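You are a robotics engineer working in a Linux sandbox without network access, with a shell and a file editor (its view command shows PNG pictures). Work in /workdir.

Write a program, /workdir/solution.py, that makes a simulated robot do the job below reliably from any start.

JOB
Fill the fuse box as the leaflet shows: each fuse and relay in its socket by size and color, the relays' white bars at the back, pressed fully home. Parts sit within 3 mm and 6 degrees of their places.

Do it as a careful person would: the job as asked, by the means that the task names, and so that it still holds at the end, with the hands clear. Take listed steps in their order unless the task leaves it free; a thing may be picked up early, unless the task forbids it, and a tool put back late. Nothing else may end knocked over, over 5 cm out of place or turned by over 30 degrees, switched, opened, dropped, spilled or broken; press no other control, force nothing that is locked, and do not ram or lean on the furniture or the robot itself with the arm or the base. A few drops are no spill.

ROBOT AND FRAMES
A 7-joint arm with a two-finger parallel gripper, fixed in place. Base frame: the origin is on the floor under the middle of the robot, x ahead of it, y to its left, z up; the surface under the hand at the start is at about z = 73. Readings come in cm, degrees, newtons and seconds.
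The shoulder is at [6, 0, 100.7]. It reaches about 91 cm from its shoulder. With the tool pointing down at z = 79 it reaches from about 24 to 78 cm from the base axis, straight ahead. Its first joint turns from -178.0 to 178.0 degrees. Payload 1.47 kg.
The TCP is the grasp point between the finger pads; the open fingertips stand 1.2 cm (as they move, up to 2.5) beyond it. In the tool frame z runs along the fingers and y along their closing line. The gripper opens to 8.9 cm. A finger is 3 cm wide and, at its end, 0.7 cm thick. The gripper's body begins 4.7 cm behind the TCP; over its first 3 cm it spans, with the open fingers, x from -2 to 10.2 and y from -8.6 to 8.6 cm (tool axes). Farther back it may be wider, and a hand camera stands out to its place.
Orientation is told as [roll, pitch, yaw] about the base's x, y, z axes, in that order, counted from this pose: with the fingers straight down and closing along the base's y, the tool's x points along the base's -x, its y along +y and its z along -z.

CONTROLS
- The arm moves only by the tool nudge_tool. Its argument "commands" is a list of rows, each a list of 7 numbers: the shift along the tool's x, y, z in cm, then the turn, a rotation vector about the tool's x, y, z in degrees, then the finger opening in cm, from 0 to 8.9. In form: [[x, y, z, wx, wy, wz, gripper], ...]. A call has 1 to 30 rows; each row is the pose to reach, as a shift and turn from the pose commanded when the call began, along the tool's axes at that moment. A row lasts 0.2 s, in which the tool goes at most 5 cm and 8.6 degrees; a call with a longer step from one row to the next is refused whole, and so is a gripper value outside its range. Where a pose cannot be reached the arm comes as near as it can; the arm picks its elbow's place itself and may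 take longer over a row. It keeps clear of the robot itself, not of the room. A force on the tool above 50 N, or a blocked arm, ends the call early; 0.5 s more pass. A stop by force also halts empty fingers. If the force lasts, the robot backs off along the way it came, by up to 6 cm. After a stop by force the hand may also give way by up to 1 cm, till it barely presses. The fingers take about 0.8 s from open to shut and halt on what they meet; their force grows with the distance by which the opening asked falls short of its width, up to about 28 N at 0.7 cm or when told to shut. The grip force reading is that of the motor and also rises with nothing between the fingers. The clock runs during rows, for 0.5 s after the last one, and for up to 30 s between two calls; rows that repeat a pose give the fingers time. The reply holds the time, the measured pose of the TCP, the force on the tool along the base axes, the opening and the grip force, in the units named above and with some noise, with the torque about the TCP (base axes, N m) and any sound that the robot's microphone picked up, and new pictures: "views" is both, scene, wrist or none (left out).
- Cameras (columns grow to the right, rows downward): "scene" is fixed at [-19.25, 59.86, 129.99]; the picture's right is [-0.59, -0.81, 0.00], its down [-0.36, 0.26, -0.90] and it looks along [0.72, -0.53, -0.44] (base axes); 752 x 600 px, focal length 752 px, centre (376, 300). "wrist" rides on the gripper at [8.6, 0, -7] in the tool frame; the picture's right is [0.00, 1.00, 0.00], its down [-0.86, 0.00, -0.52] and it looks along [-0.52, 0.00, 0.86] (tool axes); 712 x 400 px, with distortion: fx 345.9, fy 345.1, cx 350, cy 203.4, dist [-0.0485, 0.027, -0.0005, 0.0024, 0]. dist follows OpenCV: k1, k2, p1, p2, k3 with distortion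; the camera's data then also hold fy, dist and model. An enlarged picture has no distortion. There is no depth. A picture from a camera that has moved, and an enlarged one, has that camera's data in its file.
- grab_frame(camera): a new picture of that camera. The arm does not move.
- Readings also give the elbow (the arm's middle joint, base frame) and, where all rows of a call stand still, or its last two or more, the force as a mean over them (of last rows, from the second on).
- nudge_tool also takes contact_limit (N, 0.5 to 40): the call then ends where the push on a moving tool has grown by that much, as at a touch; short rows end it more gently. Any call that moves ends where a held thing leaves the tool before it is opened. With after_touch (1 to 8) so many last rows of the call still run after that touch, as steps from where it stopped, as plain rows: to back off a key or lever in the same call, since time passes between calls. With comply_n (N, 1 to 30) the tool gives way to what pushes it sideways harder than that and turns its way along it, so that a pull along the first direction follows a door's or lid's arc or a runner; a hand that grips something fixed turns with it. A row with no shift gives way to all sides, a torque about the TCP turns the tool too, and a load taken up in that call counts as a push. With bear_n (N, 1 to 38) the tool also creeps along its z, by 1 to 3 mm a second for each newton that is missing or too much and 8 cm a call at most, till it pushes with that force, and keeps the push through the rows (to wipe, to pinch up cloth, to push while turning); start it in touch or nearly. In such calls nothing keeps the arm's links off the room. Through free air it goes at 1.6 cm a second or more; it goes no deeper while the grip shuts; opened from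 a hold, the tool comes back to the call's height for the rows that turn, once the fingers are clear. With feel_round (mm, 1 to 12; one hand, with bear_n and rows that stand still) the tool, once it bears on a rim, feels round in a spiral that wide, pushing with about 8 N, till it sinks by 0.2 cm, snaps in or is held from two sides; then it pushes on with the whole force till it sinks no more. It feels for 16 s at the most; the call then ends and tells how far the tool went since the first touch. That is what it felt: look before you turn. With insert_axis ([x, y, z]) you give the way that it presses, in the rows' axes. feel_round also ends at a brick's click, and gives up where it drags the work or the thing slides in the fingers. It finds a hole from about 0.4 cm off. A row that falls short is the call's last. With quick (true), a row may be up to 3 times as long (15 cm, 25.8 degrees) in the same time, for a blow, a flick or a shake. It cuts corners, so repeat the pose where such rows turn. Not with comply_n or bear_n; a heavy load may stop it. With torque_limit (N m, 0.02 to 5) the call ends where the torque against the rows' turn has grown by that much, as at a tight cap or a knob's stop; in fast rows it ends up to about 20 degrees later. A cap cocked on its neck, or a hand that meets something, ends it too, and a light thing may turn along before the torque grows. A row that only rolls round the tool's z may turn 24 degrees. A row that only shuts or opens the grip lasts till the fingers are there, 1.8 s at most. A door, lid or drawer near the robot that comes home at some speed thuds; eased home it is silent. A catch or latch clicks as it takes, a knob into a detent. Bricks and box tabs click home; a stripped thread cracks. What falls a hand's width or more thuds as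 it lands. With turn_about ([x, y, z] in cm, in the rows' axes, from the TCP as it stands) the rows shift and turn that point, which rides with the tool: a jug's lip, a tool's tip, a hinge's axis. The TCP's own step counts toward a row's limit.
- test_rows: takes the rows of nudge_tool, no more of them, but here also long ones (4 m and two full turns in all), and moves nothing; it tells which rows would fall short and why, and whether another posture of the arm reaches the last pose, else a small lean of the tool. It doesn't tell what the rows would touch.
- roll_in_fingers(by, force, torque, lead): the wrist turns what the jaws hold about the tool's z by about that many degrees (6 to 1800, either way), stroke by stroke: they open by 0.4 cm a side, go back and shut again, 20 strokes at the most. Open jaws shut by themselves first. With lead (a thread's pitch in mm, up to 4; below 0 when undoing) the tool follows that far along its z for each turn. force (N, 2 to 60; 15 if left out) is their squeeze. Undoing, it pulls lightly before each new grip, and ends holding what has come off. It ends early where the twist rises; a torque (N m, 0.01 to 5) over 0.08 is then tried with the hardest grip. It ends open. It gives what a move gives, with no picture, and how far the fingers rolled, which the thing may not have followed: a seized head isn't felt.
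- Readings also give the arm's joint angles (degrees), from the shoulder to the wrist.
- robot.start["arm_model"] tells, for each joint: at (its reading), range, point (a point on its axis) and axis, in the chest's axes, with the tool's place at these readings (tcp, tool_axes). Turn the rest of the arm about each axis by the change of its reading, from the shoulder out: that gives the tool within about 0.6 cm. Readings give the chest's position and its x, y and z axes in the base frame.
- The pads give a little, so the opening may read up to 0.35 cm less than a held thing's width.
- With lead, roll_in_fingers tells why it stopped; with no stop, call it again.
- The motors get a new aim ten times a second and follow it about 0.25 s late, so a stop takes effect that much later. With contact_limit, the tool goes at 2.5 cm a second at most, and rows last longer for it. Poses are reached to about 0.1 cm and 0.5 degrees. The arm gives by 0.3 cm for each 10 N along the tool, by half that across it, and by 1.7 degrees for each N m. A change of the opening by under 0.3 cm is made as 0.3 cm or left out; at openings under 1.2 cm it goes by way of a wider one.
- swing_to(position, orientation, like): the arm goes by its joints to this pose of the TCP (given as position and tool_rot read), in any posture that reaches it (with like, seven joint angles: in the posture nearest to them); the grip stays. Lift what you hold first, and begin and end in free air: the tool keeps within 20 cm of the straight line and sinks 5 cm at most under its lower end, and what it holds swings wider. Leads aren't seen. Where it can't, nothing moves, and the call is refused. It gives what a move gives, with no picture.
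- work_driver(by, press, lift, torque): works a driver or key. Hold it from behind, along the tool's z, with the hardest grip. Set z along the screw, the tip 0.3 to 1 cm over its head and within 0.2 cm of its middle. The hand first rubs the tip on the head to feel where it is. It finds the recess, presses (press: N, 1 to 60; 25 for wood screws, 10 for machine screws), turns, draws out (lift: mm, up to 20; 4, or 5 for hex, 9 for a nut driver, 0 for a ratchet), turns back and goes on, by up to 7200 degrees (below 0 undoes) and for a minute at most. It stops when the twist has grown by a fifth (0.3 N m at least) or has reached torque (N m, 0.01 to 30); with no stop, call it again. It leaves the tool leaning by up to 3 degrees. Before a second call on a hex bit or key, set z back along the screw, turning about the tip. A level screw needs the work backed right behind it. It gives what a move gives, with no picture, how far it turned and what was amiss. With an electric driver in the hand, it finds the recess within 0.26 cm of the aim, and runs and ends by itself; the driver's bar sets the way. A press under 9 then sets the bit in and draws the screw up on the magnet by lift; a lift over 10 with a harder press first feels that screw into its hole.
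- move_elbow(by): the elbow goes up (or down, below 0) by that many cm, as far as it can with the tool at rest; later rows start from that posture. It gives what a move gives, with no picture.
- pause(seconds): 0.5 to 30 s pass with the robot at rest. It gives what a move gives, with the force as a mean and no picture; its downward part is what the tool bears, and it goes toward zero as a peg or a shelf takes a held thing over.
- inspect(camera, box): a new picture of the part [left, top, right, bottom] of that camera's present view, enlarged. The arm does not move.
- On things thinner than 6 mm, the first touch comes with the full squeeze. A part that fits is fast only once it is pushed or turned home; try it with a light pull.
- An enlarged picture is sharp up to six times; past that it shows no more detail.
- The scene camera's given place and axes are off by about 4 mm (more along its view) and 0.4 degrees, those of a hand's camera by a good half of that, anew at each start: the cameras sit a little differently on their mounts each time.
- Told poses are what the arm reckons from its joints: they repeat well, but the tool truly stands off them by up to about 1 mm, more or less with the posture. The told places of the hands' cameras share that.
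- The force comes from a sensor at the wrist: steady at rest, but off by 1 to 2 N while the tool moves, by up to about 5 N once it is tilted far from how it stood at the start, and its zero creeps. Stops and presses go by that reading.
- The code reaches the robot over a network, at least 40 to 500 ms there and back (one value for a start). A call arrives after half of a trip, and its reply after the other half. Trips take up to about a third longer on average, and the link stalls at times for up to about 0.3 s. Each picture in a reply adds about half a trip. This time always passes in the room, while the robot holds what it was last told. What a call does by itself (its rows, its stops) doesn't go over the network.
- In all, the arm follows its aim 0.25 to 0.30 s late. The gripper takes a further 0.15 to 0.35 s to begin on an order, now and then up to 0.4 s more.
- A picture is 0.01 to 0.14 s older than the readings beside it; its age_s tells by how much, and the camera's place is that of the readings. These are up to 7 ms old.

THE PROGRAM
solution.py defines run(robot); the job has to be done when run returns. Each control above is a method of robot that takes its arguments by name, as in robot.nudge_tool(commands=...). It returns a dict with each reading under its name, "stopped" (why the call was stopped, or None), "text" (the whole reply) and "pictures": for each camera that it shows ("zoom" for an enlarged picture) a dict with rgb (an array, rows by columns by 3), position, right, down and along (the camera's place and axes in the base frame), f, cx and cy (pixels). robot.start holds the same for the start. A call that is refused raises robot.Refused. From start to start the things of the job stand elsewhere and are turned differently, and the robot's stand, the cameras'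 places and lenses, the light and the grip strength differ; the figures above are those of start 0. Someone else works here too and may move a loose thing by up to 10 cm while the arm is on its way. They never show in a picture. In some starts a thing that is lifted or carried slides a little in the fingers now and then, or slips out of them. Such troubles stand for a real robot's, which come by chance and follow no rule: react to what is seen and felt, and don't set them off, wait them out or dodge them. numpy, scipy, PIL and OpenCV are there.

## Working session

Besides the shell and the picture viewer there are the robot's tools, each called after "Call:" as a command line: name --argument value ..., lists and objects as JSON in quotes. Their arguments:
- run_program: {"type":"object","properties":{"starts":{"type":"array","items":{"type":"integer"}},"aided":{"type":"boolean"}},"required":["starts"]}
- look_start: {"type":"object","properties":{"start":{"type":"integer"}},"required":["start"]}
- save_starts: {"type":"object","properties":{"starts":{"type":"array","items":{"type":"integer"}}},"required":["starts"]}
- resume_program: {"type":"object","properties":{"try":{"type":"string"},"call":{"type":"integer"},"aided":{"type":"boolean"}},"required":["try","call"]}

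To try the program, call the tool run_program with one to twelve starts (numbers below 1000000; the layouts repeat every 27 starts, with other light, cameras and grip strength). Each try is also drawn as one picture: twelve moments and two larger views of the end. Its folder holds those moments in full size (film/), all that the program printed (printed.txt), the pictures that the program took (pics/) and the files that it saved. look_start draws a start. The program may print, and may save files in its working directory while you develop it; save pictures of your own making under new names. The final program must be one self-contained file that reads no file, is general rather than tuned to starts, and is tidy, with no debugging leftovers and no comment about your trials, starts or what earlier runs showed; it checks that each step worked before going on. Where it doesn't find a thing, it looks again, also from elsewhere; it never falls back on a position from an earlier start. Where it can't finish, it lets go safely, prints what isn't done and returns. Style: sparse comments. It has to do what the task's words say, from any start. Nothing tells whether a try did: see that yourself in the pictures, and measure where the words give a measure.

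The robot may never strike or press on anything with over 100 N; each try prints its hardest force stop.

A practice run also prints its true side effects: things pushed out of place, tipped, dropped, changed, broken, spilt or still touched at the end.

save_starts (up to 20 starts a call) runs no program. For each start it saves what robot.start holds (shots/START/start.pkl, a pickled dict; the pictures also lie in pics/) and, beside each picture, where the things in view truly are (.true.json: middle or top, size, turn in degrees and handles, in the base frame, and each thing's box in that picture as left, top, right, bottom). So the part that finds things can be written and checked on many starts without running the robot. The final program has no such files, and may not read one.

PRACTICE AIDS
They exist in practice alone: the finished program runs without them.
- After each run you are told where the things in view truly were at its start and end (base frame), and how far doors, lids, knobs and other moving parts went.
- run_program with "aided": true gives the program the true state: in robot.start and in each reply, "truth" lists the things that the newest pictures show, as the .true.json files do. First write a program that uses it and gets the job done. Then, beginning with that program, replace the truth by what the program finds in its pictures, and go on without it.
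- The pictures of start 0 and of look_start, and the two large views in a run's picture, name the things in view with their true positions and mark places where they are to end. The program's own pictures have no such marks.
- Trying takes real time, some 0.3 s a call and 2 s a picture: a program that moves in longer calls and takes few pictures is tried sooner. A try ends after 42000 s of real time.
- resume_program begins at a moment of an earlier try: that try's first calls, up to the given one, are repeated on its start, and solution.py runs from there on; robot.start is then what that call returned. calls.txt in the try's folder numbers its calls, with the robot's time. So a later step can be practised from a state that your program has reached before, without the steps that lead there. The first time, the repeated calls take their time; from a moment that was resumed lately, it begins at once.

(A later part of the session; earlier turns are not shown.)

```bash
cd /workdir && wc -l src/*.py && cat src/a_geom.py src/b_things.py
```

```text
  158 src/a_geom.py
  104 src/b_things.py
  173 src/c_arm.py
  165 src/d_view.py
  187 src/e_fit.py
  193 src/f_scene.py
   96 src/g_plan.py
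  133 src/h_hand.py
  304 src/i_job.py
 1513 total
"""Fills the fuse box with its relays and fuses. Lengths are in cm, poses are 4x4 matrices."""
import itertools
from contextlib import suppress
from dataclasses import dataclass, replace
from functools import cached_property, lru_cache

import cv2
import numpy as np
from numpy.lib.stride_tricks import sliding_window_view
from scipy import ndimage
from scipy.optimize import least_squares
from scipy.spatial.transform import Rotation

# ---------------------------------------------------------------- geometry

X, Y, Z = np.eye(3)
CORNERS = np.array(list(itertools.product((-1.0, 1.0), repeat=3)))


def norm(v):
    return np.linalg.norm(v, axis=-1)


def unit(v):
    return v / np.maximum(norm(v), 1e-9)[..., None]


def turn(axis, degrees):
    return Rotation.from_rotvec(np.multiply.outer(np.radians(degrees), axis)).as_matrix()


def pose(rotation=np.eye(3), position=(0, 0, 0)):
    shape = np.broadcast_shapes(np.shape(rotation)[:-2], np.shape(position)[:-1])
    T = np.zeros(shape + (4, 4))
    T[..., :3, :3], T[..., :3, 3], T[..., 3, 3] = rotation, position, 1
    return T


def flat_pose(x, y, z, yaw):
    return pose(turn(Z, yaw), (x, y, z))


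def yaw_of(T):
    return np.degrees(np.arctan2(T[1, 0], T[0, 0]))


def inv(T):
    return np.linalg.inv(T)


def apply(T, points):
    points = np.asarray(points, float)
    if T.ndim == 2:
        return points @ T[:3, :3].T + T[:3, 3]
    return points @ np.swapaxes(T[..., :3, :3], -1, -2) + T[..., None, :3, 3]


def shifted(T, by):
    return pose(T[..., :3, :3], T[..., :3, 3] + by)


def angle_between(A, B):
    cosine = ((A[..., :3, :3] * B[..., :3, :3]).sum((-1, -2)) - 1) / 2
    return np.degrees(np.arccos(np.clip(cosine, -1, 1)))


def grid(*axes):
    return np.stack(np.meshgrid(*axes, indexing="ij"), -1).reshape(-1, len(axes))


def block(low, high, T=np.eye(4)):
    """A solid cuboid, as the pose of its middle and its half sizes."""
    low, high = np.asarray(low, float), np.asarray(high, float)
    return T @ pose(position=(low + high) / 2), np.abs(high - low) / 2


def placed(T, solids):
    return [(T @ S, half) for S, half in solids]


def grown(solids, by):
    return [(T, half + by) for T, half in solids]


def corners(solids):
    return np.concatenate([apply(T, CORNERS * half) for T, half in solids])


def near(point, solids, reach):
    return [solid for solid in solids if distance(point, [solid]) < reach]


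def distance(points, solids):
    """Signed distance from each point to the nearest solid."""
    points = np.asarray(points, np.float32)
    flat = np.ascontiguousarray(points.reshape(-1, 3).T)
    best = np.full(flat.shape[1], 99, np.float32)
    for T, half in solids:
        T = T.astype(np.float32)
        d = np.abs(T[:3, :3].T @ (flat - T[:3, 3:])) - half.astype(np.float32)[:, None]
        best = np.minimum(best, np.sqrt((np.maximum(d, 0) ** 2).sum(0)) + np.minimum(d.max(0), 0))
    return best.reshape(points.shape[:-1])


def separation(T, a, b):
    """The gap between a cuboid at the origin and one at each of the poses T, by their half sizes."""
    R, t = T[:, :3, :3], T[:, :3, 3]
    S, j, k = np.abs(R), [1, 2, 0], [2, 0, 1]
    faces = np.maximum(np.abs(t) - a - S @ b, np.abs((t[:, None] @ R)[:, 0]) - a @ S - b)
    edges = (np.abs(t[:, k, None] * R[:, j] - t[:, j, None] * R[:, k]) - a[j, None] * S[:, k]
             - a[k, None] * S[:, j] - b[j] * S[:, :, k] - b[k] * S[:, :, j])
    return np.maximum(faces.max(1), ((edges - 1e-3) / np.sqrt(1.000001 - R ** 2)).max((1, 2)))


def clearance(poses, solids, obstacles, most=1.0):
    """The least gap between the obstacles and the solids, carried to each of the poses."""
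    gaps = np.full(len(poses), float(most))
    for S, half in solids:
        live = np.flatnonzero(gaps > -0.3)
        T = poses[live] @ S
        for obstacle in obstacles:
            close = distance(T[:, :3, 3], [obstacle]) - norm(half) < gaps[live]
            if close.any():
                gap = separation(inv(obstacle[0]) @ T[close], obstacle[1], half)
                gaps[live[close]] = np.minimum(gaps[live[close]], gap)
    return gaps


def edges(solid, chamfer=0.0, spacing=0.25):
    """Points along a solid's edges, each with its stretch of the edge and the two faces' normals."""
    (T, half), rows = solid, []
    for along, a, b in itertools.permutations(np.eye(3)):
        length = 2 * (half @ along - 0.15)
        count = int(np.ceil(length / spacing))
        for n, m, i in itertools.product((a, -a), (b, -b), range(count)):
            point = along * length * ((i + 0.5) / count - 0.5) + n * half + m * (half - chamfer)
            rows.append((point, along * length / count, n, unit(n + m)))
    return carried(T, np.array(rows))


def carried(T, outline):
    outline = (outline.reshape(-1, 3) @ T[:3, :3].T).reshape(outline.shape)
    outline[:, 0] += T[:3, 3]
    return outline


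def hidden(eye, points, solids):
    """Whether a solid lies between the eye and each point."""
    result = np.zeros(len(points), bool)
    for T, half in solids:
        start = ((eye - T[:3, 3]) @ T[:3, :3]).reshape(-1, 3).T
        ray = T[:3, :3].T @ (points - eye).T + 1e-9
        a, b = (-half[:, None] - start) / ray, (half[:, None] - start) / ray
        enter, leave = np.minimum(a, b).max(0), np.maximum(a, b).min(0)
        result |= (enter < leave) & (enter < 1) & (leave > 0)
    return result


# ---------------------------------------------------------------- the things

@dataclass(frozen=True)
class Kind:
    """A part's shape. Its origin lies under the middle of its body, with z up and the bar at +x."""
    name: str
    size: tuple
    pin: float
    blades: tuple  # x, y, width along x, width along y
    window: tuple = None

    @property
    def keyed(self):
        return self.window is None

    @property
    def middle(self):
        return Z * self.size[2] / 2

    def gripped_at(self, axis):
        """The point midway between fingers that close along this axis."""
        return self.middle - Z * self.pin / 2 * (axis == 2)

    @cached_property
    def body(self):
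        return pose(position=self.middle), np.array(self.size) / 2

    @cached_property
    def prongs(self):
        return [block((x - a / 2, y - b / 2, -self.pin), (x + a / 2, y + b / 2, 0))
                for x, y, a, b in self.blades]

    @cached_property
    def solids(self):
        return [self.body, block(corners(self.prongs).min(0), corners(self.prongs).max(0))]

    @cached_property
    def cores(self):
        """Solids that hide what lies behind the part, but not its own edges."""
        return grown([self.body], -0.07) + grown(self.prongs, -0.02)

    @cached_property
    def prints(self):
        """A relay's white bar, or a fuse's two windows."""
        x, y, z = self.body[1]
        if self.keyed:
            return [block((x - 0.49, 0.13 - y, 2 * z), (x - 0.12, y - 0.13, 2 * z + 0.01))]
        width, low, high = self.window
        return [block((-width / 2, side * y, low), (width / 2, side * (y + 0.01), high)) for side in (-1, 1)]

    @cached_property
    def outline(self):
        return np.concatenate([edges(self.body, 0.1)] + [edges(s) for s in self.prongs + self.prints])


LARGE = Kind("large relay", (2.8, 2.8, 2.6), 1.1,
             ((0, 0.84, 0.63, 0.08), (0, -0.84, 0.63, 0.08),
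              (0.84, 0, 0.08, 0.63), (-0.8, 0, 0.63, 0.08)))
SMALL = Kind("small relay", (2.3, 1.55, 2.6), 1.1,
             ((0.7, 0.45, 0.48, 0.08), (0.7, -0.45, 0.48, 0.08),
              (0, 0, 0.08, 0.63), (-0.75, 0, 0.08, 0.63)))
CARTRIDGE = Kind("cartridge fuse", (1.7, 1.3, 2.1), 1.0,
                 ((0, 0.36, 0.8, 0.08), (0, -0.36, 0.8, 0.08)), (0.76, 0.6, 1.4))
MAXI = Kind("maxi fuse", (2.9, 0.9, 2.2), 1.2,
            ((0.815, 0, 0.8, 0.08), (-0.815, 0, 0.8, 0.08)), (1.3, 0.6, 1.4))

# The leaflet's steps: the kind, its row's place on the box, the pitch, the colours from the left.
STEPS = ((LARGE, 6.2, 5.2, ("black", "grey", "grey", "black")),
         (SMALL, 2.0, 5.2, ("blue", "black", "blue", "black")),
         (CARTRIDGE, -1.8, 3.4, ("pink", "green", "red", "pink", "yellow", "green")),
         (MAXI, -6.0, 3.4, ("orange", "yellow", "blue", "green", "orange", "yellow")))


@dataclass(eq=False)
class Socket:
    kind: Kind
    colour: str
    number: int
    place: np.ndarray


SOCKETS = [Socket(kind, colour, i + 1, np.array([x, pitch * ((len(colours) - 1) / 2 - i), 0]))
           for kind, x, pitch, colours in STEPS for i, colour in enumerate(colours)]

HUES = {"red": 0, "orange": 28, "yellow": 53, "green": 138, "blue": 218, "pink": 321}
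TAN = np.array([0.16, 0.05, -0.21])

# The box is told from the middle of its top, a tray likewise, the leaflet from its lower edge.
TABLE_GUESS, BOX_HEIGHT, TRAY_HEIGHT = 73.0, 4.23, 1.8
HOUSING = block((-9.3, -11, -BOX_HEIGHT), (9.3, 11, -0.03))
PLATE = block((-9.65, -13.8, -BOX_HEIGHT), (9.65, 13.8, -3.73))
FITTINGS = [block((9, -8.2, -3.3), (13.9, -5.8, -0.75)),
            *(block((-1.4, 11 * y, -3.8), (1.4, 12.9 * y, -3.0)) for y in (-1, 1)),
            *(block((-0.55, 11.5 * y, -3.8), (0.55, 12.6 * y, -2.5)) for y in (-1, 1)),
            *(block((8 * x, 12.2 * y, -3.8), (9.2 * x, 13.4 * y, -3.1)) for x in (-1, 1) for y in (-1, 1))]
TRAY = block((-7.9, -10.8, -TRAY_HEIGHT), (7.9, 10.8, 0))
PAGE = pose(turn(Y, -60), (0, 0, 0.3))
LEAFLET = [block((-0.3, -21.2, -0.5), (30, 21.2, 0.1), PAGE), block((0, -21.2, 0), (22, 21.2, 0.3))]
# The leaflet's pictures: x, y, height, width, turn, darkness.
PANELS = ((19.7, 15.3, 4.9, 7.6, -10, 1), (18.2, 5.2, 4.6, 7.8, -10, 0.5), (18.3, -4.8, 4.6, 7.8, -10, 0.5),
          (18.3, -14.9, 4.6, 7.8, -10, 0.5), (5.2, 14.9, 4.6, 7.8, -10, 0.5), (6.2, 2.5, 7.2, 11.8, -10, 1),
          (5.2, -12.5, 8.4, 12.1, 0, 1), (28.1, 13.3, 2, 13.5, 0, 0.45), (12.6, -11.6, 1.4, 13, 0, 0.45))
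```

```bash
cd /workdir && cat src/c_arm.py src/d_view.py
```

```text
# ---------------------------------------------------------------- the arm

class Trouble(Exception):
    """A step did not work."""


class Chain:
    """The arm's kinematics, for many postures at a time."""

    def __init__(self, start):
        model, chest = start["arm_model"], np.array(start["chest position"])
        self.zero, self.range = np.radians(model["at"]), np.radians(model["range"])
        self.points, self.axes = np.array(model["point"]) + chest, unit(np.array(model["axis"]))
        rotation = Rotation.from_matrix(np.transpose(model["tool_axes"])).as_matrix()
        self.tool = pose(rotation, model["tcp"] + chest)

    def forward(self, q):
        """The tool's poses, and each joint's point and axis."""
        T, points, axes = np.tile(np.eye(4), (len(q), 1, 1)), [], []
        for point, axis, angle in zip(self.points, self.axes, (q - self.zero).T):
            points.append(T[:, :3, :3] @ point + T[:, :3, 3])
            axes.append(T[:, :3, :3] @ axis)
            R = turn(axis, np.degrees(angle))
            T = T @ pose(R, point - R @ point)
        return T @ self.tool, np.stack(points, 1), np.stack(axes, 1)

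    def solve(self, goals, q, rounds=30):
        """Postures near q that reach the goals, with the elbow up and the joints off their ends."""
        low = self.range[:, 0] + np.radians([15, 10, 15, 20, 18, 30, 20])
        high = self.range[:, 1] - np.radians([15, 10, 15, 15, 18, 30, 20])
        swivel = np.diag([0, 0, 1e-4, 0, 0, 0, 0])
        q = np.array(np.broadcast_to(q, (len(goals), 7)))
        for i in range(rounds):
            T, points, axes = self.forward(q)
            twist = Rotation.from_matrix(goals[:, :3, :3] @ T[:, :3, :3].swapaxes(1, 2)).as_rotvec()
            error = np.c_[(goals[:, :3, 3] - T[:, :3, 3]) / 25, twist]
            J = np.concatenate([np.cross(axes, T[:, None, :3, 3] - points) / 25, axes], 2)
            over = np.clip(q, low, high) - q
            damping = 2e-4 + 0.05 * norm(error)[:, None] + 0.3 * (over != 0)
            A = J @ J.swapaxes(1, 2) + swivel + damping[:, None] * np.eye(7)
            b = J @ error[..., None] + (0.3 * over - q @ swivel)[..., None]
            step = np.linalg.solve(A, b)[..., 0]
            q += step / np.maximum(1, np.abs(step).max(1, keepdims=True) / 0.5)
        return q, norm(error) < 0.008

    def postures(self, goals):
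        """Several postures for each goal, with a cost that is infinite where one falls short."""
        wrists = np.array([(0, 1, -2.1), (0, 1, 0), (0, 1, 2.1), (2, -0.8, -1.6), (2, -0.8, 1.6),
                           (-2, -0.8, -1.6), (-2, -0.8, 1.6)])
        many = np.repeat(goals, len(wrists), 0)
        away = many[:, :3, 3] - 22 * many[:, :3, 2] - self.points[0]
        q = np.zeros((len(many), 7))
        q[:, 0], q[:, 1], q[:, 3] = np.arctan2(away[:, 1], away[:, 0]), 0.4, 1.7
        q[:, 4:] = np.tile(wrists, (len(goals), 1))
        q, reached = self.solve(many, q)
        a = np.degrees(q)
        easy = np.clip(a, (-80, -35, 0, 45, -80, -45, -125), (80, 85, 0, 148, 80, 120, 125))
        cost = np.abs(a - easy) @ (1 / np.array([15, 15, 40, 15, 50, 20, 40]))
        reached &= (a[:, 3] < 158) & (a[:, 5] > -68)
        return q.reshape(len(goals), -1, 7), np.where(reached, cost, np.inf).reshape(len(goals), -1)

    def links(self, q):
        """Points along the forearm and the wrist."""
        T, points, axes = self.forward(q)
        elbow, wrist = points[:, 3], points[:, 5]
        flange = T[:, :3, 3] - 24.7 * T[:, :3, 2]
        share = np.linspace(0, 1, 9)[:, None, None]
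        return np.concatenate([elbow + share * (wrist - elbow), wrist - share * 20 * axes[:, 4],
                               wrist + share[::4] * (flange - wrist)]).swapaxes(0, 1)


def fingertip(gap):
    """How far the fingertips stand beyond the TCP."""
    return np.sqrt(5.5 ** 2 - (gap / 2 - 0.9) ** 2) - 3.0


def finger_solids(gap):
    tip, y = fingertip(gap), gap / 2
    shapes = (((-1.5, y, tip - 4.1), (1.5, y + 0.7, tip)),
              ((-0.8, y + 0.7, tip - 4.1), (0.8, y + 1.35, tip - 0.8)),
              ((-1.55, y + 0.2, tip - 7.2), (1.55, y + 1.7, tip - 3.9)),
              ((-0.9, y + 1.7, tip - 7.2), (0.9, y + 3.0, tip - 4.8)),
              ((-0.9, y + 3.0, tip - 9.0), (0.9, y + 4.3, tip - 6.0)))
    return [block(np.multiply(low, (1, side, 1)), np.multiply(high, (1, side, 1)))
            for low, high in shapes for side in (-1, 1)]


def skin(solids, spacing):
    """Points all over the solids' faces."""
    points = []
    for T, half in solids:
        inside = grid(*[np.linspace(-1, 1, int(np.ceil(2 * h / spacing)) + 1) for h in half])
        points.append(apply(T, inside[np.abs(inside).max(1) == 1] * half))
    return np.concatenate(points)


CAMERA = pose(turn(Y, -31), (8.6, 0, -7))
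PALM = grown([block((-2.2, -5.2, -8), (2.2, 5.2, -4.7)), block((-5.8, -1.6, -12), (-3.6, 1.6, -8)),
              block((-1.2, -1.3, -2.5), (1.2, 1.3, 0.1), CAMERA), block((-7.5, -0.5, -2), (0, 0.5, -1), CAMERA),
              block((-3.2, -5.2, -15), (3.2, 5.2, -8)), block((-3.6, -3.6, -28), (3.6, 3.6, -15))], 0.4)


class Arm:
    """The robot's controls in terms of poses."""

    def __init__(self, robot):
        self.robot, self.chain = robot, Chain(robot.start)
        self.read(robot.start)
        self.opening = min(self.gap, 8.9)
        self.lens = np.zeros(6)
        self.frame = robot.grab_frame(camera="wrist")["pictures"]["wrist"]
        self.mount = inv(self.T) @ View(self.frame).T

    def read(self, reply):
        rotation = Rotation.from_euler("xyz", reply["tool_rot"], degrees=True).as_matrix()
        self.T = pose(rotation @ np.diag([-1, 1, -1]), reply["position"])
        self.q, self.gap = np.radians(reply["joint angles"]), reply["finger_gap"]
        self.force, self.stopped = np.array(reply["wrist_force"]), reply["stopped"]
        self.heard = str(reply.get("heard") or "")

    @property
    def position(self):
        return self.T[:3, 3]

    def rows(self, rows, **options):
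        commands = [[float(v) for v in (*row, self.opening)] for row in rows]
        self.read(self.robot.nudge_tool(commands=commands, **options))

    def line(self, goal, step=3.0, settle=0, **options):
        change = inv(self.T) @ goal
        row = np.r_[change[:3, 3], Rotation.from_matrix(change[:3, :3]).as_rotvec(degrees=True)]
        count = int(np.clip(np.ceil(max(norm(row[:3]) / step, norm(row[3:]) / 7)), 1, 30 - settle))
        self.rows([row * min(1, (i + 1) / count) for i in range(count + settle)], **options)

    def shift(self, by, **options):
        self.line(shifted(self.T, by), **options)

    def swing(self, goal, q):
        angles = Rotation.from_matrix(goal[:3, :3] @ np.diag([-1, 1, -1])).as_euler("xyz", degrees=True)
        self.read(self.robot.swing_to(position=goal[:3, 3].tolist(), orientation=angles.tolist(),
                                      like=np.degrees(q).tolist()))

    def grip(self, opening):
        self.opening = opening
        self.rows(np.zeros((3, 6)))

    def rest(self):
        self.read(self.robot.pause(seconds=0.5))

    def camera_at(self, T):
        """The wrist camera as it would stand with the tool at T."""
        C = T @ self.mount
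        told = dict(self.frame, right=C[:3, 0], down=C[:3, 1], along=C[:3, 2], position=C[:3, 3])
        return View(told, self.lens, placed(T, finger_solids(self.gap)))

    def picture(self):
        told = self.robot.grab_frame(camera="wrist")["pictures"]["wrist"]
        return View(told, self.lens, placed(self.T, finger_solids(self.gap)))

    def close_up(self, point, radius):
        camera = self.camera_at(self.T)
        size = camera.size
        share = np.clip(2 * radius * camera.f[0] / camera.depth(point) / size[1], 1 / 6, 1)
        half = size * share / 2
        middle = np.clip(camera.project(point), half, size - half)
        box = [int(round(v)) for v in (*(middle - half), *(middle + half))]
        told = self.robot.inspect(camera="wrist", box=box)["pictures"]["zoom"]
        return View(told, self.lens, camera.fingers)

    def overview(self):
        return View(self.robot.grab_frame(camera="scene")["pictures"]["scene"])


# ---------------------------------------------------------------- pictures

class View:
    """A picture and its camera. The lens corrects the told place and axes."""

    def __init__(self, told, lens=np.zeros(6), fingers=()):
        self.told, self.rgb, self.fingers = told, told["rgb"], list(fingers)
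        self.f = np.array([told["f"], told.get("fy") or told["f"]])
        self.centre = np.array([told["cx"], told["cy"]]) - 0.5
        self.size = np.array(self.rgb.shape[1::-1])
        self.dist = np.array(told["dist"] if told.get("dist") is not None else np.zeros(5), float)
        self.correct(lens)

    def correct(self, lens):
        told = self.told
        axes = Rotation.from_matrix(np.transpose([told["right"], told["down"], told["along"]]))
        error = Rotation.from_rotvec(lens[3:6], degrees=True)
        self.T = pose(axes.as_matrix(), told["position"]) @ pose(error.as_matrix(), lens[:3])
        self.eye = self.T[:3, 3]

    def depth(self, points):
        return (points - self.eye) @ self.T[:3, 2]

    def project(self, points):
        local = (points - self.eye) @ self.T[:3, :3]
        depth = np.maximum(local[..., 2], 0.1)
        x, y = local[..., 0] / depth, local[..., 1] / depth
        if self.dist.any():
            k1, k2, p1, p2, k3 = self.dist
            x, y = np.clip(x, -1.6, 1.6), np.clip(y, -1.2, 1.2)
            r = x * x + y * y
            x, y = (x * k + 2 * p1 * x * y + p2 * (r + 2 * x * x),
                    y * k + 2 * p2 * x * y + p1 * (r + 2 * y * y))
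        return np.stack([x, y], -1) * self.f + self.centre

    def on_plane(self, pixels, z):
        flat = (np.reshape(pixels, (-1, 1, 2)) - self.centre) / self.f
        flat = cv2.undistortPoints(flat, np.eye(3), self.dist)[:, 0]
        rays = np.c_[flat, np.ones(len(flat))] @ self.T[:3, :3].T
        return self.eye + rays * (z - self.eye[2]) / np.minimum(rays[:, 2:], -1e-3)

    def shows(self, points, border=2):
        pixels = self.project(points)
        return ((pixels > border) & (pixels < self.size - 1 - border)).all(-1) & (self.depth(points) > 1)

    def sample(self, points, image=None):
        """The colours at a two-dimensional array of points."""
        return cv2.remap(self.rgb if image is None else image, self.project(points).astype(np.float32),
                         None, cv2.INTER_LINEAR, borderMode=cv2.BORDER_REPLICATE).astype(np.float32)

    def cover(self, solids, grow=0.0):
        """The pixels that the solids cover."""
        mask = np.zeros(self.rgb.shape[:2], np.uint8)
        for T, half in solids:
            points = skin([(T, half + grow)], 6)
            pixels = self.project(points[self.depth(points) > 0.5])
            if len(pixels) > 2:
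                hull = cv2.convexHull(np.clip(pixels * 8, -8e4, 8e4).astype(np.int32))
                cv2.fillConvexPoly(mask, hull, 1, shift=3)
        return mask > 0


def sheet(T, half, scale):
    """A raster of points on the xy plane of T, with rows along x."""
    nx, ny = np.round(np.multiply(half, scale)).astype(int)
    points = grid(np.arange(-nx, nx + 1) / scale, np.arange(-ny, ny + 1) / scale, [0])
    return apply(T, points).reshape(2 * nx + 1, 2 * ny + 1, 3)


def blur(image, sigma):
    return cv2.GaussianBlur(np.asarray(image, np.float32), (0, 0), sigma)


def summit(scores):
    """The highest score and its offset from the middle of the array, to a fraction of a cell."""
    at = np.unravel_index(scores.argmax(), scores.shape)
    offset = at - (np.array(scores.shape) - 1) / 2
    for axis, (line, i) in enumerate(((scores[:, at[1]], at[0]), (scores[at[0]], at[1]))):
        if 0 < i < len(line) - 1:
            a, b, c = line[i - 1:i + 2]
            offset[axis] += 0.5 * (a - c) / min(a - 2 * b + c, -1e-9)
    return scores[at], offset


# ---------------------------------------------------------------- finding the box

def socket_marks(kind, points, soft):
    """How light the print round a socket is at these points of its frame."""
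    def inside(x, y, a, b):
        d = np.maximum(np.abs(points[..., 0] - x) - a / 2, np.abs(points[..., 1] - y) - b / 2)
        return np.clip(0.5 - d / soft, 0, 1)

    a, b, _ = kind.size
    marks = inside(0, -0.02, a + 0.3, b + 0.3) - inside(0, -0.02, a + 0.14, b + 0.14)
    if kind.keyed:
        marks += inside(a / 2 + 0.3, 0, 0.22, b - 0.28)
    for x, y, a, b in kind.blades:
        marks += 0.6 * inside(x, y, a + 0.27, b + 0.27) - 0.8 * inside(x, y, a + 0.12, b + 0.12)
    return marks.astype(np.float32)


def find_box(view, z):
    """The pose of the box's top in one picture, and how well it matches."""
    def band(image):
        return blur(image, 1.0) - blur(image, 4.0)

    scale = 4
    points = sheet(np.eye(4), (16, 16), scale)
    drawing = np.where((np.abs(points[..., :2]) < HOUSING[1][:2] - 0.1).all(-1), 0, 0.3)
    for socket in SOCKETS:
        local = points - socket.place
        label = (np.abs(local[..., 0] + socket.kind.size[0] / 2 + 0.6) < 0.3) & (np.abs(local[..., 1]) < 0.8)
        drawing += socket_marks(socket.kind, local, 1 / scale) + 0.4 * label
    area = flat_pose(60, 0, z, 0)
    points = sheet(area, (48, 70), 2 * scale)
    image = cv2.pyrDown(np.log(view.sample(points).mean(-1) + 30))
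    image = np.clip(band(image), -0.1, 0.1) * view.shows(points[::2, ::2])
    image += np.random.default_rng(0).normal(0, 0.01, image.shape).astype(np.float32)
    found = []
    for yaw in range(-180, 180, 3):
        template = band(ndimage.rotate(drawing, yaw, reshape=False, order=1, mode="nearest"))
        scores = cv2.matchTemplate(image, np.clip(template, -0.08, 0.08), cv2.TM_CCORR_NORMED)
        score, offset = summit(scores)
        found.append((score, area @ flat_pose(*offset / scale, 0, yaw)))
    return max(found, key=lambda item: item[0])


def sight_sockets(view, box, sockets, reach, blockers=()):
    """The sockets that the picture shows: their places on the box and their pixels."""
    places, pixels, scale = [], [], 30
    for socket in sockets:
        T, half = box @ pose(position=socket.place), np.array(socket.kind.size[:2]) / 2 + 0.28
        rim = sheet(T, half, 1).reshape(-1, 3)
        if not view.shows(rim).all() or hidden(view.eye, rim, view.fingers + list(blockers)).mean() > 0.2:
            continue
        template = blur(socket_marks(socket.kind, sheet(np.eye(4), half, scale), 1 / scale), 1.0)
        image = view.sample(sheet(T, half + reach, scale)).mean(-1)
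        score, offset = summit(cv2.matchTemplate(image, template, cv2.TM_CCOEFF_NORMED))
        if score > 0.55:
            places.append(socket.place)
            pixels.append(view.project(apply(T, (*offset / scale, 0))))
    return np.reshape(places, (-1, 3)), np.reshape(pixels, (-1, 2))


def calibrate(views, box, lens, reach):
    """The box's pose and the camera's errors that best explain the sockets in all the views."""
    sights = [sight_sockets(view, box, SOCKETS, reach) for view in views]
    if sum(len(places) for places, _ in sights) < 6 * len(views):
        raise Trouble("the box's sockets are not in view")

    def misfit(v):
        errors = [0.1 * v[4:], [0.03 * (v[2] - box[2, 3])]]
        for view, (places, pixels) in zip(views, sights):
            view.correct(v[4:])
            points = apply(flat_pose(*v[:4]), places)
            errors.append(((view.project(points) - pixels) * view.depth(points)[:, None] / view.f).ravel())
        return np.concatenate(errors)

    best = least_squares(misfit, np.r_[box[:3, 3], yaw_of(box), lens], loss="soft_l1", f_scale=0.03).x
    if np.median(np.abs(misfit(best))) > 0.06:
        raise Trouble("the box's sockets do not fit its shape")
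    return flat_pose(*best[:4]), best[4:]
```

```bash
cd /workdir && cat src/e_fit.py src/f_scene.py
```

```text
# ---------------------------------------------------------------- fitting shapes to pictures

def contour(view, outline, blockers):
    """The points of an outline that show as edges, and their stretches."""
    sight = view.eye - outline[:, 0]
    rim = outline[((outline[:, 2] * sight).sum(1) > 0) != ((outline[:, 3] * sight).sum(1) > 0)]
    rim = rim[~hidden(view.eye, rim[:, 0], blockers)]
    return rim[:, 0], rim[:, 1]


def match_edges(view, points, stretches, reach):
    """The picture's edge near each point: its direction from there, distance, strength and length."""
    sight = unit(points - view.eye)
    across = np.cross(sight, stretches)
    length, across = norm(across), unit(across)
    step = max(0.7 * np.median(view.depth(points)) / view.f[0], 0.012)
    steps = np.arange(-np.ceil(reach / step) - 3, np.ceil(reach / step) + 4) * step
    line = points[:, None] + steps[:, None] * across[:, None]
    colours = np.mean([view.sample(line + t * stretches[:, None]) for t in np.linspace(-0.4, 0.4, 5)], 0)
    slope = norm(ndimage.gaussian_filter1d(np.log(colours + 40), 1.2, axis=1, order=1, mode="nearest"))
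    a, b, c = slope[:, :-2], slope[:, 1:-1], slope[:, 2:]
    offsets = steps[1:-1] + step * np.clip(0.5 * (a - c) / np.minimum(a - 2 * b + c, -1e-9), -1, 1)
    strength = b ** 2 / (b ** 2 + 0.02 ** 2) * ((b >= a) & (b >= c))
    best = np.arange(len(points)), (strength * np.exp(-(offsets / reach) ** 2)).argmax(1)
    return across, offsets[best], strength[best], length


def fit_outline(views, outline, cores, T, blockers, reaches, slack=(1.0, 20.0)):
    """Moves a shape onto the pictures' edges. Gives its pose, the share of its contour that is
    found, and the contour's length. The slack, in cm and degrees, holds it near where it began.
    Each view may be shifted a little, since the arm's error varies with its posture."""
    start, pivot, shifts = T, cores[0][0][:3, 3], np.zeros((len(views), 3))
    spread = np.r_[np.ones(3) * slack[0], np.ones(3) * np.radians(slack[1]), np.full(shifts.size, 0.04)]
    hold = np.diag(0.02 / spread) ** 2
    for count, reach in enumerate([*reaches, reaches[-1]]):
        middle, rows = apply(T, pivot), []
        for view, shift, own in zip(views, shifts, np.eye(len(views))):
            seen = shifted(T, shift)
            points, stretches = contour(view, carried(seen, outline), placed(seen, cores) + blockers + view.fingers)
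            points, stretches = points[view.shows(points, 5)], stretches[view.shows(points, 5)]
            if len(points):
                across, *match = match_edges(view, points, stretches, reach)
                rows.append((np.c_[across, np.cross(points - middle, across), np.kron(own, across)], *match))
        if not rows:
            return T, 0.0, 0.0
        J, offsets, strength, length = map(np.concatenate, zip(*rows))
        weights = length * strength * np.exp(-(offsets / reach / 0.8) ** 2)
        if count == len(reaches):
            return shifted(T, shifts.mean(0)), weights.sum() / length.sum(), length.sum()
        turned = Rotation.from_matrix(T[:3, :3] @ start[:3, :3].T).as_rotvec()
        moved = np.r_[middle - apply(start, pivot), turned, shifts.ravel()]
        step = np.linalg.solve(J.T * weights @ J + hold, J.T @ (weights * offsets) - hold @ moved)
        R = Rotation.from_rotvec(step[3:6]).as_matrix()
        T, shifts = pose(R, middle + step[:3] - R @ middle) @ T, shifts + step[6:].reshape(-1, 3)


@dataclass(eq=False)
class Part:
    kind: Kind
    T: np.ndarray
    share: float = 0.0
    length: float = 0.0
    colour: str = None

    @property
    def middle(self):
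        return apply(self.T, self.kind.middle)

    @property
    def solids(self):
        return placed(self.T, self.kind.solids)

    @property
    def evidence(self):
        upside_down = self.T[2, 2] < -0.8
        return (self.share - 0.35 - 0.15 * upside_down) * self.length


ROUGH, FINE = (0.35, 0.3, 0.25, 0.2, 0.15, 0.1, 0.08, 0.06), (0.15, 0.1, 0.08, 0.06, 0.06)


def fit_part(views, kind, T, blockers, reaches=ROUGH, slack=(1.0, 20.0)):
    return Part(kind, *fit_outline(views, kind.outline, kind.cores, T, blockers, reaches, slack))


def edge_maps(view, centre, scale):
    """The picture's edges, laid on a level plane and sorted into twelve directions."""
    image = blur(np.log(view.sample(sheet(pose(position=centre), (7, 7), 3 * scale)) + 40), 0.9)
    gx, gy = np.gradient(image, axis=(0, 1))
    tensor = ((gx + 1j * gy) ** 2).sum(-1)
    strength, maps = np.abs(tensor) / (np.abs(tensor) + 0.025 ** 2), []
    for k in range(12):
        aligned = strength * np.maximum(-np.cos(np.angle(tensor) - k * np.pi / 6), 0) ** 3
        maps.append(blur(cv2.dilate(aligned.astype(np.float32), np.ones((3, 3))), 1.5)[::3, ::3])
    return np.array(maps)


def rests(kind):
    """The turns that put each of a part's faces down."""
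    sides = [turn(X, 90), turn(Y, 90)] + ([turn(X, -90), turn(Y, -90)] if kind.keyed else [])
    return [np.eye(3), *sides, turn(X, 180)]


def resting(kind, R, spot, sunk=False):
    """The pose of a part that rests on a spot, turned by R; a sunk one has its blades in a hole."""
    lowest = (corners([kind.body] if sunk else kind.solids) @ R[2]).min()
    return pose(R, spot - (R @ kind.middle) * (1, 1, 0) - Z * lowest)


def likely_poses(views, centre, guesses, blockers, count):
    """Slides each guessed kind and pose over the pictures, and gives those that match best."""
    scale, reach = 10, 18
    windows = [sliding_window_view(edge_maps(view, centre, scale) - 0.35, (2 * reach + 1,) * 2, (1, 2))
               for view in views]
    found = []
    for kind, T in guesses:
        shape, solids = carried(T, kind.outline), placed(T, kind.cores[:1])
        solids += near(apply(T, -Z * kind.pin / 2), blockers, -0.3) if T[2, 2] > 0.99 else []
        scores = 0
        for view, window in zip(views, windows):
            points, stretches = contour(view, shape, solids)
            a, b = (view.eye + (p - view.eye) * (centre[2] - view.eye[2]) / (p - view.eye)[:, 2:]
                    for p in (points, points + stretches))
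            k = np.round(np.arctan2((b - a)[:, 1], (b - a)[:, 0]) * 12 / np.pi).astype(int) % 12
            i, j = np.clip(np.round((a - centre + 7)[:, :2] * scale - reach), 0, window.shape[1] - 1).T.astype(int)
            scores = scores + np.tensordot(norm(b - a).astype(np.float32), window[k, i, j], 1)
        score, offset = summit(scores)
        found.append((score, kind, shifted(T, (*offset / scale, 0))))
    return [item[1:] for item in sorted(found, key=lambda item: -item[0])[:count]]


def best_turned(views, part, blockers):
    """The best of the poses in which the part's body would look the same."""
    size, fits = np.array(part.kind.size), [part]
    for R in Rotation.create_group("O").as_matrix():
        if np.abs(np.abs(R) @ size - size).max() < 0.45:
            T = part.T @ pose(R, part.kind.middle - R @ part.kind.middle)
            fits.append(fit_part(views, part.kind, T, blockers, (0.25, *FINE)))
    return max(fits, key=lambda fit: fit.evidence)


def recognise(views, centre, levels, blockers):
    """The part that the close-ups show near the centre, resting at one of the levels."""
    guesses = []
    for (kind, *_), (z, holed), yaw in itertools.product(STEPS, levels, range(0, 360, 10)):
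        spot = np.r_[centre[:2], z]
        guesses += [(kind, resting(kind, turn(Z, yaw) @ R, spot)) for R in rests(kind)]
        guesses += [(kind, resting(kind, turn(Z, yaw), spot, sunk=True))] * holed
    fits = [fit_part(views, kind, T, blockers) for kind, T in likely_poses(views, centre, guesses, blockers, 16)]
    return best_turned(views, max(fits, key=lambda fit: fit.evidence), blockers)


def top_seen(views, part):
    """Whether the views tell which way round the part lies."""
    return not part.kind.keyed or any(unit(view.eye - part.middle) @ part.T[:3, 2] > 0.25 for view in views)


def colour_of(views, part, white, blockers):
    """Goes by the hue of the upper faces, and by the darkest face, which has the least glare."""
    shades, weights = [], []
    for view, axis, side in itertools.product(views, np.eye(3), (-1, 1)):
        local = grid(*[[side] if a else np.linspace(-0.75, 0.75, 5) for a in axis])
        points = apply(part.T, part.kind.middle + part.kind.body[1] * local[(np.abs(local) == 0.75).any(1)])
        points = points[view.shows(points) & ~hidden(view.eye, points, blockers + view.fingers)]
        normal = part.T[:3, :3] @ axis * side
        if len(points) > 5 and unit(view.eye - part.middle) @ normal > 0.25:
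            shades.append(np.median(view.sample(points[None])[0], 0) / white)
            weights.append(np.exp(5 * normal[2]))
    if not shades:
        return None
    shade = np.average(shades, 0, weights)
    if np.ptp(shade) < 0.19:
        colour = "black" if np.mean(shades, 1).min() < 0.52 else "grey"
    else:
        colour = min(HUES, key=lambda name: abs((hue(shade) - HUES[name] + 180) % 360 - 180))
    return colour if any((s.kind, s.colour) == (part.kind, colour) for s in SOCKETS) else None


def squared(held):
    """A part's pose in the tool's frame, once the pads have centred it and turned it flat."""
    R = held.T[:3, :3]
    axis = np.abs(R[1]).argmax()
    twist = Rotation.from_rotvec(np.cross(R[:, axis] * np.sign(R[1, axis]), Y)).as_matrix()
    middle = held.kind.gripped_at(axis)
    return pose(twist @ R, apply(held.T, middle) * (1, 0, 1) - twist @ R @ middle)


# ---------------------------------------------------------------- the scene

def find_leaflet(views, guess, reach):
    """The leaflet's pose within reach of a guess, and how well it matches."""
    points = grid(np.arange(0.6, 29.5, 1.5), np.arange(-20.25, 21, 1.5), [0])
    drawing = np.zeros(len(points))
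    for x, y, a, b, yaw, darkness in PANELS:
        outside = distance(points, [(flat_pose(x, y, 0, yaw), np.array([a, b, 9]) / 2)])
        drawing -= darkness * np.clip(0.5 - outside / 0.8, 0, 1)
    points, best, step = apply(PAGE, points), guess, np.max(reach) / 14
    while True:
        steps = grid(*[np.arange(-r, r + 1e-6, s) for r, s in zip(reach, (0.7 * step, 0.7 * step, 2 * step))])
        poses = best @ pose(turn(Z, steps[:, 2]), steps * (1, 1, 0))
        scores, many = 0, apply(poses, points)
        for view in views:
            image = np.dstack([blur(view.rgb.mean(-1), 1 + step), ~view.cover(view.fingers, 0.3)])
            image[[0, -1]] = image[:, [0, -1]] = 0
            shade, shown = np.moveaxis(view.sample(many, image), -1, 0)
            count = shown.sum(1, keepdims=True) + 1e-6
            a, b = (shown * (v - (shown * v).sum(1, keepdims=True) / count) for v in (shade, drawing))
            scores = scores + (a * b).sum(1) / (norm(a) * norm(b) + 1) * shown.mean(1)
        best, reach, step = poses[scores.argmax()], (step, step, 3 * step), step / 2.1
        if step < 0.08:
            return scores.max(), best


def tint(rgb):
    """A colour apart from its brightness."""
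    logs = np.log(rgb + 0.08)
    return logs - logs.mean(-1, keepdims=True)


def hue(rgb):
    return cv2.cvtColor(np.float32(rgb).reshape(-1, 1, 3), cv2.COLOR_RGB2HSV)[..., 0].reshape(np.shape(rgb)[:-1])


def disc(radius):
    return cv2.getStructuringElement(cv2.MORPH_ELLIPSE, (2 * radius + 1,) * 2)


def crisp(rgb):
    """The pixels on edges that are too sharp for a shadow's."""
    fine, coarse = (np.sqrt(sum((g ** 2).sum(-1) for g in np.gradient(blur(np.log(rgb + 40.0), sigma), axis=(0, 1))))
                    for sigma in (0.8, 2.5))
    return (fine > 0.035) & (fine > 1.6 * coarse)


class Scene:
    """What is known of the things on the table."""

    SCALE, HALF = 4, (50, 80)

    def __init__(self, box, leaflet=None):
        self.box, self.table = box, box[2, 3] - BOX_HEIGHT
        self.leaflet, self.trays, self.parts, self.filled = leaflet, [], [], {}
        self.raster = sheet(shifted(box, -Z * BOX_HEIGHT), self.HALF, self.SCALE)
        self.white, self.top, self.print = None, None, None

    def seat(self, socket):
        return self.box @ pose(position=socket.place)

    @property
    def surfaces(self):
        return placed(self.box, [PLATE, HOUSING]) + [placed(T, [TRAY])[0] for T in self.trays]

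    @property
    def furniture(self):
        stand = [] if self.leaflet is None else placed(self.leaflet, LEAFLET)
        return self.surfaces + placed(self.box, FITTINGS) + stand

    def solids(self, but=None):
        parts = [part for part in self.parts + list(self.filled.values()) if part is not but]
        return self.furniture + [solid for part in parts for solid in part.solids]

    def obstacles(self, but=None):
        return [block((-50, -200, self.table - 50), (200, 200, self.table))] + self.solids(but)

    def blockers(self, point, but=None):
        return grown(near(point, self.solids(but), 14), -0.08)

    def levels(self, point):
        """The heights on which a part near this point may rest, and whether they have holes."""
        found, covered = [], False
        for T, half in self.surfaces[::-1]:
            z = T[2, 3] + half[2]
            outside = distance(np.r_[point[:2], z], [(T, half + 9 * Z)])
            if outside < 2 and not covered:
                found.append((z, bool(z > self.table + 1)))
                covered = outside < -2
        return found + [(self.table, False)] * (not covered)

    def mosaic(self, views, images, points):
        """The mean over the views of their images at the points; the last channel is the weight."""
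        total = sum(view.sample(points, image.astype(np.float32)) * view.shows(points)[..., None]
                    for view, image in zip(views, images))
        return total[..., :-1] / np.maximum(total[..., -1:], 0.5), total[..., -1]

    def plan_view(self, views, height):
        """The colours on a level plane, as seen past the fingers, the box and the leaflet."""
        fixed = placed(self.box, [PLATE, HOUSING]) + placed(self.leaflet, LEAFLET)
        images = [np.dstack([view.rgb, np.ones(view.rgb.shape[:2])]) * ~view.cover(view.fingers + fixed, 0.3)[..., None]
                  for view in views]
        return self.mosaic(views, images, self.raster + Z * height)

    def find_table(self, views):
        colours, seen = self.plan_view(views, 0)
        self.white = np.median(colours[(seen > 0.9) & (norm(self.raster - self.box[:3, 3]) < 26)], 0)
        colours = colours / self.white
        light = (norm(tint(colours)) < 0.08) & (colours.mean(-1) > 0.65)
        labels, count = ndimage.label(cv2.morphologyEx(light.astype(np.uint8), cv2.MORPH_OPEN, disc(8)))
        kept = np.isin(labels, labels[norm(self.raster - self.box[:3, 3]) < 45]) & (labels > 0)
        self.top = cv2.fillConvexPoly(np.zeros(kept.shape, np.uint8), cv2.convexHull(cv2.findNonZero(np.uint8(kept))), 1)

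    def find_trays(self, views):
        colours, seen = self.plan_view(views, TRAY_HEIGHT)
        shade = tint(colours / self.white)
        votes = np.float32((norm(shade - TAN) < 0.15) * 1.0 - (norm(shade) < 0.08) * (seen > 0.9)) * self.top
        inside = distance(sheet(np.eye(4), (15, 15), self.SCALE), [(np.eye(4), TRAY[1])])
        drawing, self.trays = np.float32((inside < 0) * 2.0 - (inside < 1)), []
        templates = {yaw: ndimage.rotate(drawing, yaw, reshape=False, order=1) for yaw in range(0, 180, 2)}
        while True:
            score, offset, yaw = max(((*summit(cv2.matchTemplate(votes, template, cv2.TM_CCORR)), yaw)
                                      for yaw, template in templates.items()), key=lambda item: item[0])
            if score < 0.45 * (inside < 0).sum():
                return
            T = self.box @ flat_pose(*offset / self.SCALE, TRAY_HEIGHT - BOX_HEIGHT, yaw)
            self.trays.append(T)
            votes[distance(self.raster, placed(T, [TRAY])) < 0.5] = -1

    def strange(self, view):
        """The pixels that the known things don't explain, and those that could show something."""
        image = blur(view.rgb, 0.7) / self.white
        shade, light = tint(image), image.mean(-1)
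        plate, housing, *trays = self.surfaces
        known = self.solids()[len(self.surfaces):]
        open_ = ~view.cover(known + view.fingers, 0.4)
        pixels = grid(*[np.arange(n) for n in light.shape])[:, ::-1]
        cells = (apply(inv(self.box), view.on_plane(pixels, self.table))[:, :2] + self.HALF) * self.SCALE
        open_ &= ndimage.map_coordinates(cv2.erode(self.top, disc(5)), cells.T, order=0).reshape(light.shape) > 0
        bare, wide = ~view.cover(self.surfaces, 0.4), ~view.cover([(T, half - (0.3, 0.3, 0)) for T, half in self.surfaces])
        plain = wide & (norm(shade) < 0.11) & (light > 0.42)
        plain |= view.cover([housing], 0.3) & (norm(shade) < 0.16)
        plain |= view.cover(trays, 0.3) & (norm(shade - TAN) < 0.16) & (light > 0.3)
        plain |= view.cover([plate], 0.3) & (np.abs(hue(image) - 47) < 9) & (np.ptp(image, axis=-1) < 0.78) & (light > 0.2)
        odd = cv2.morphologyEx(np.uint8(~plain & open_), cv2.MORPH_OPEN, disc(3)) > 0
        sharp = ndimage.binary_fill_holes(cv2.dilate(np.uint8(crisp(view.rgb) & bare & open_), disc(2)))
        return np.dstack([(odd | sharp) & open_, open_])

    def spots(self, views):
        """The places where the views show something unknown, the plainest first."""
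        points = self.raster + 0.8 * Z
        for T, half in self.surfaces:
            points[distance(self.raster, [(T, half + Z)]) < 0, 2] = T[2, 3] + half[2] + 0.8
        odd = blur(self.mosaic(views, [self.strange(view) for view in views], points)[0][..., 0], 0.8 * self.SCALE)
        peaks = (odd > 0.12) & (odd == cv2.dilate(odd, disc(2 * self.SCALE)))
        self.odd = odd  #DEV
        return list(points[peaks][np.argsort(-odd[peaks])])

    def identify(self, views, spot):
        """The part that close-ups show at a spot, if it is a new one."""
        blockers = self.blockers(spot)
        part = recognise(views, spot, self.levels(spot), blockers)
        part.colour = colour_of(views, part, self.white, blockers)
        log('  seen', spot, len(views), part.colour, part.kind.name, part.middle, part.T[2, :3], round(part.share, 2), round(part.length))  #DEV
        keep('seen', views, part, spot)  #DEV
        if part.share > 0.5 and part.colour and distance(part.middle, self.obstacles()) > 0.1:
            return part
        return None

    def free_spots(self, part):
        """Two open places on the table within easy reach, each with its bearing from the robot."""
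        spots = self.raster[::6, ::6][cv2.erode(self.top, disc(24))[::6, ::6] > 0]
        merit = np.minimum(distance(spots, self.solids(part)), 11) - 0.25 * np.abs(norm(spots[:, :2]) - 45)
        merit -= 0.03 * norm(spots - self.box[:3, 3])
        for _ in range(2):
            spot = spots[merit.argmax()]
            merit[norm(spots - spot) < 12] = -99
            yield spot, np.degrees(np.arctan2(spot[1], spot[0]))

    def free_poses(self, part):
        """Sets of poses in which a part can be put down in the open, the handiest first."""
        flat, edgewise = (turn(X, 90) @ turn(Z, rolls) for rolls in ((0, 180), (90, 270)))
        for spot, bearing in self.free_spots(part):
            for turns in [turn(Z, (0, 90))] * part.kind.keyed + [flat, edgewise]:
                yield [resting(part.kind, turn(Z, bearing + yaw) @ R, spot) for R in turns for yaw in (0, 180)]

    def carried_poses(self, part):
        """Poses in the open in which a part rests on the same face as now."""
        R = max(Rotation.create_group("O").as_matrix(), key=lambda R: R[2] @ part.T[2, :3])
        spot, _ = next(self.free_spots(part))
        return [resting(part.kind, turn(Z, yaw) @ R, spot) for yaw in range(0, 360, 90)]
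```

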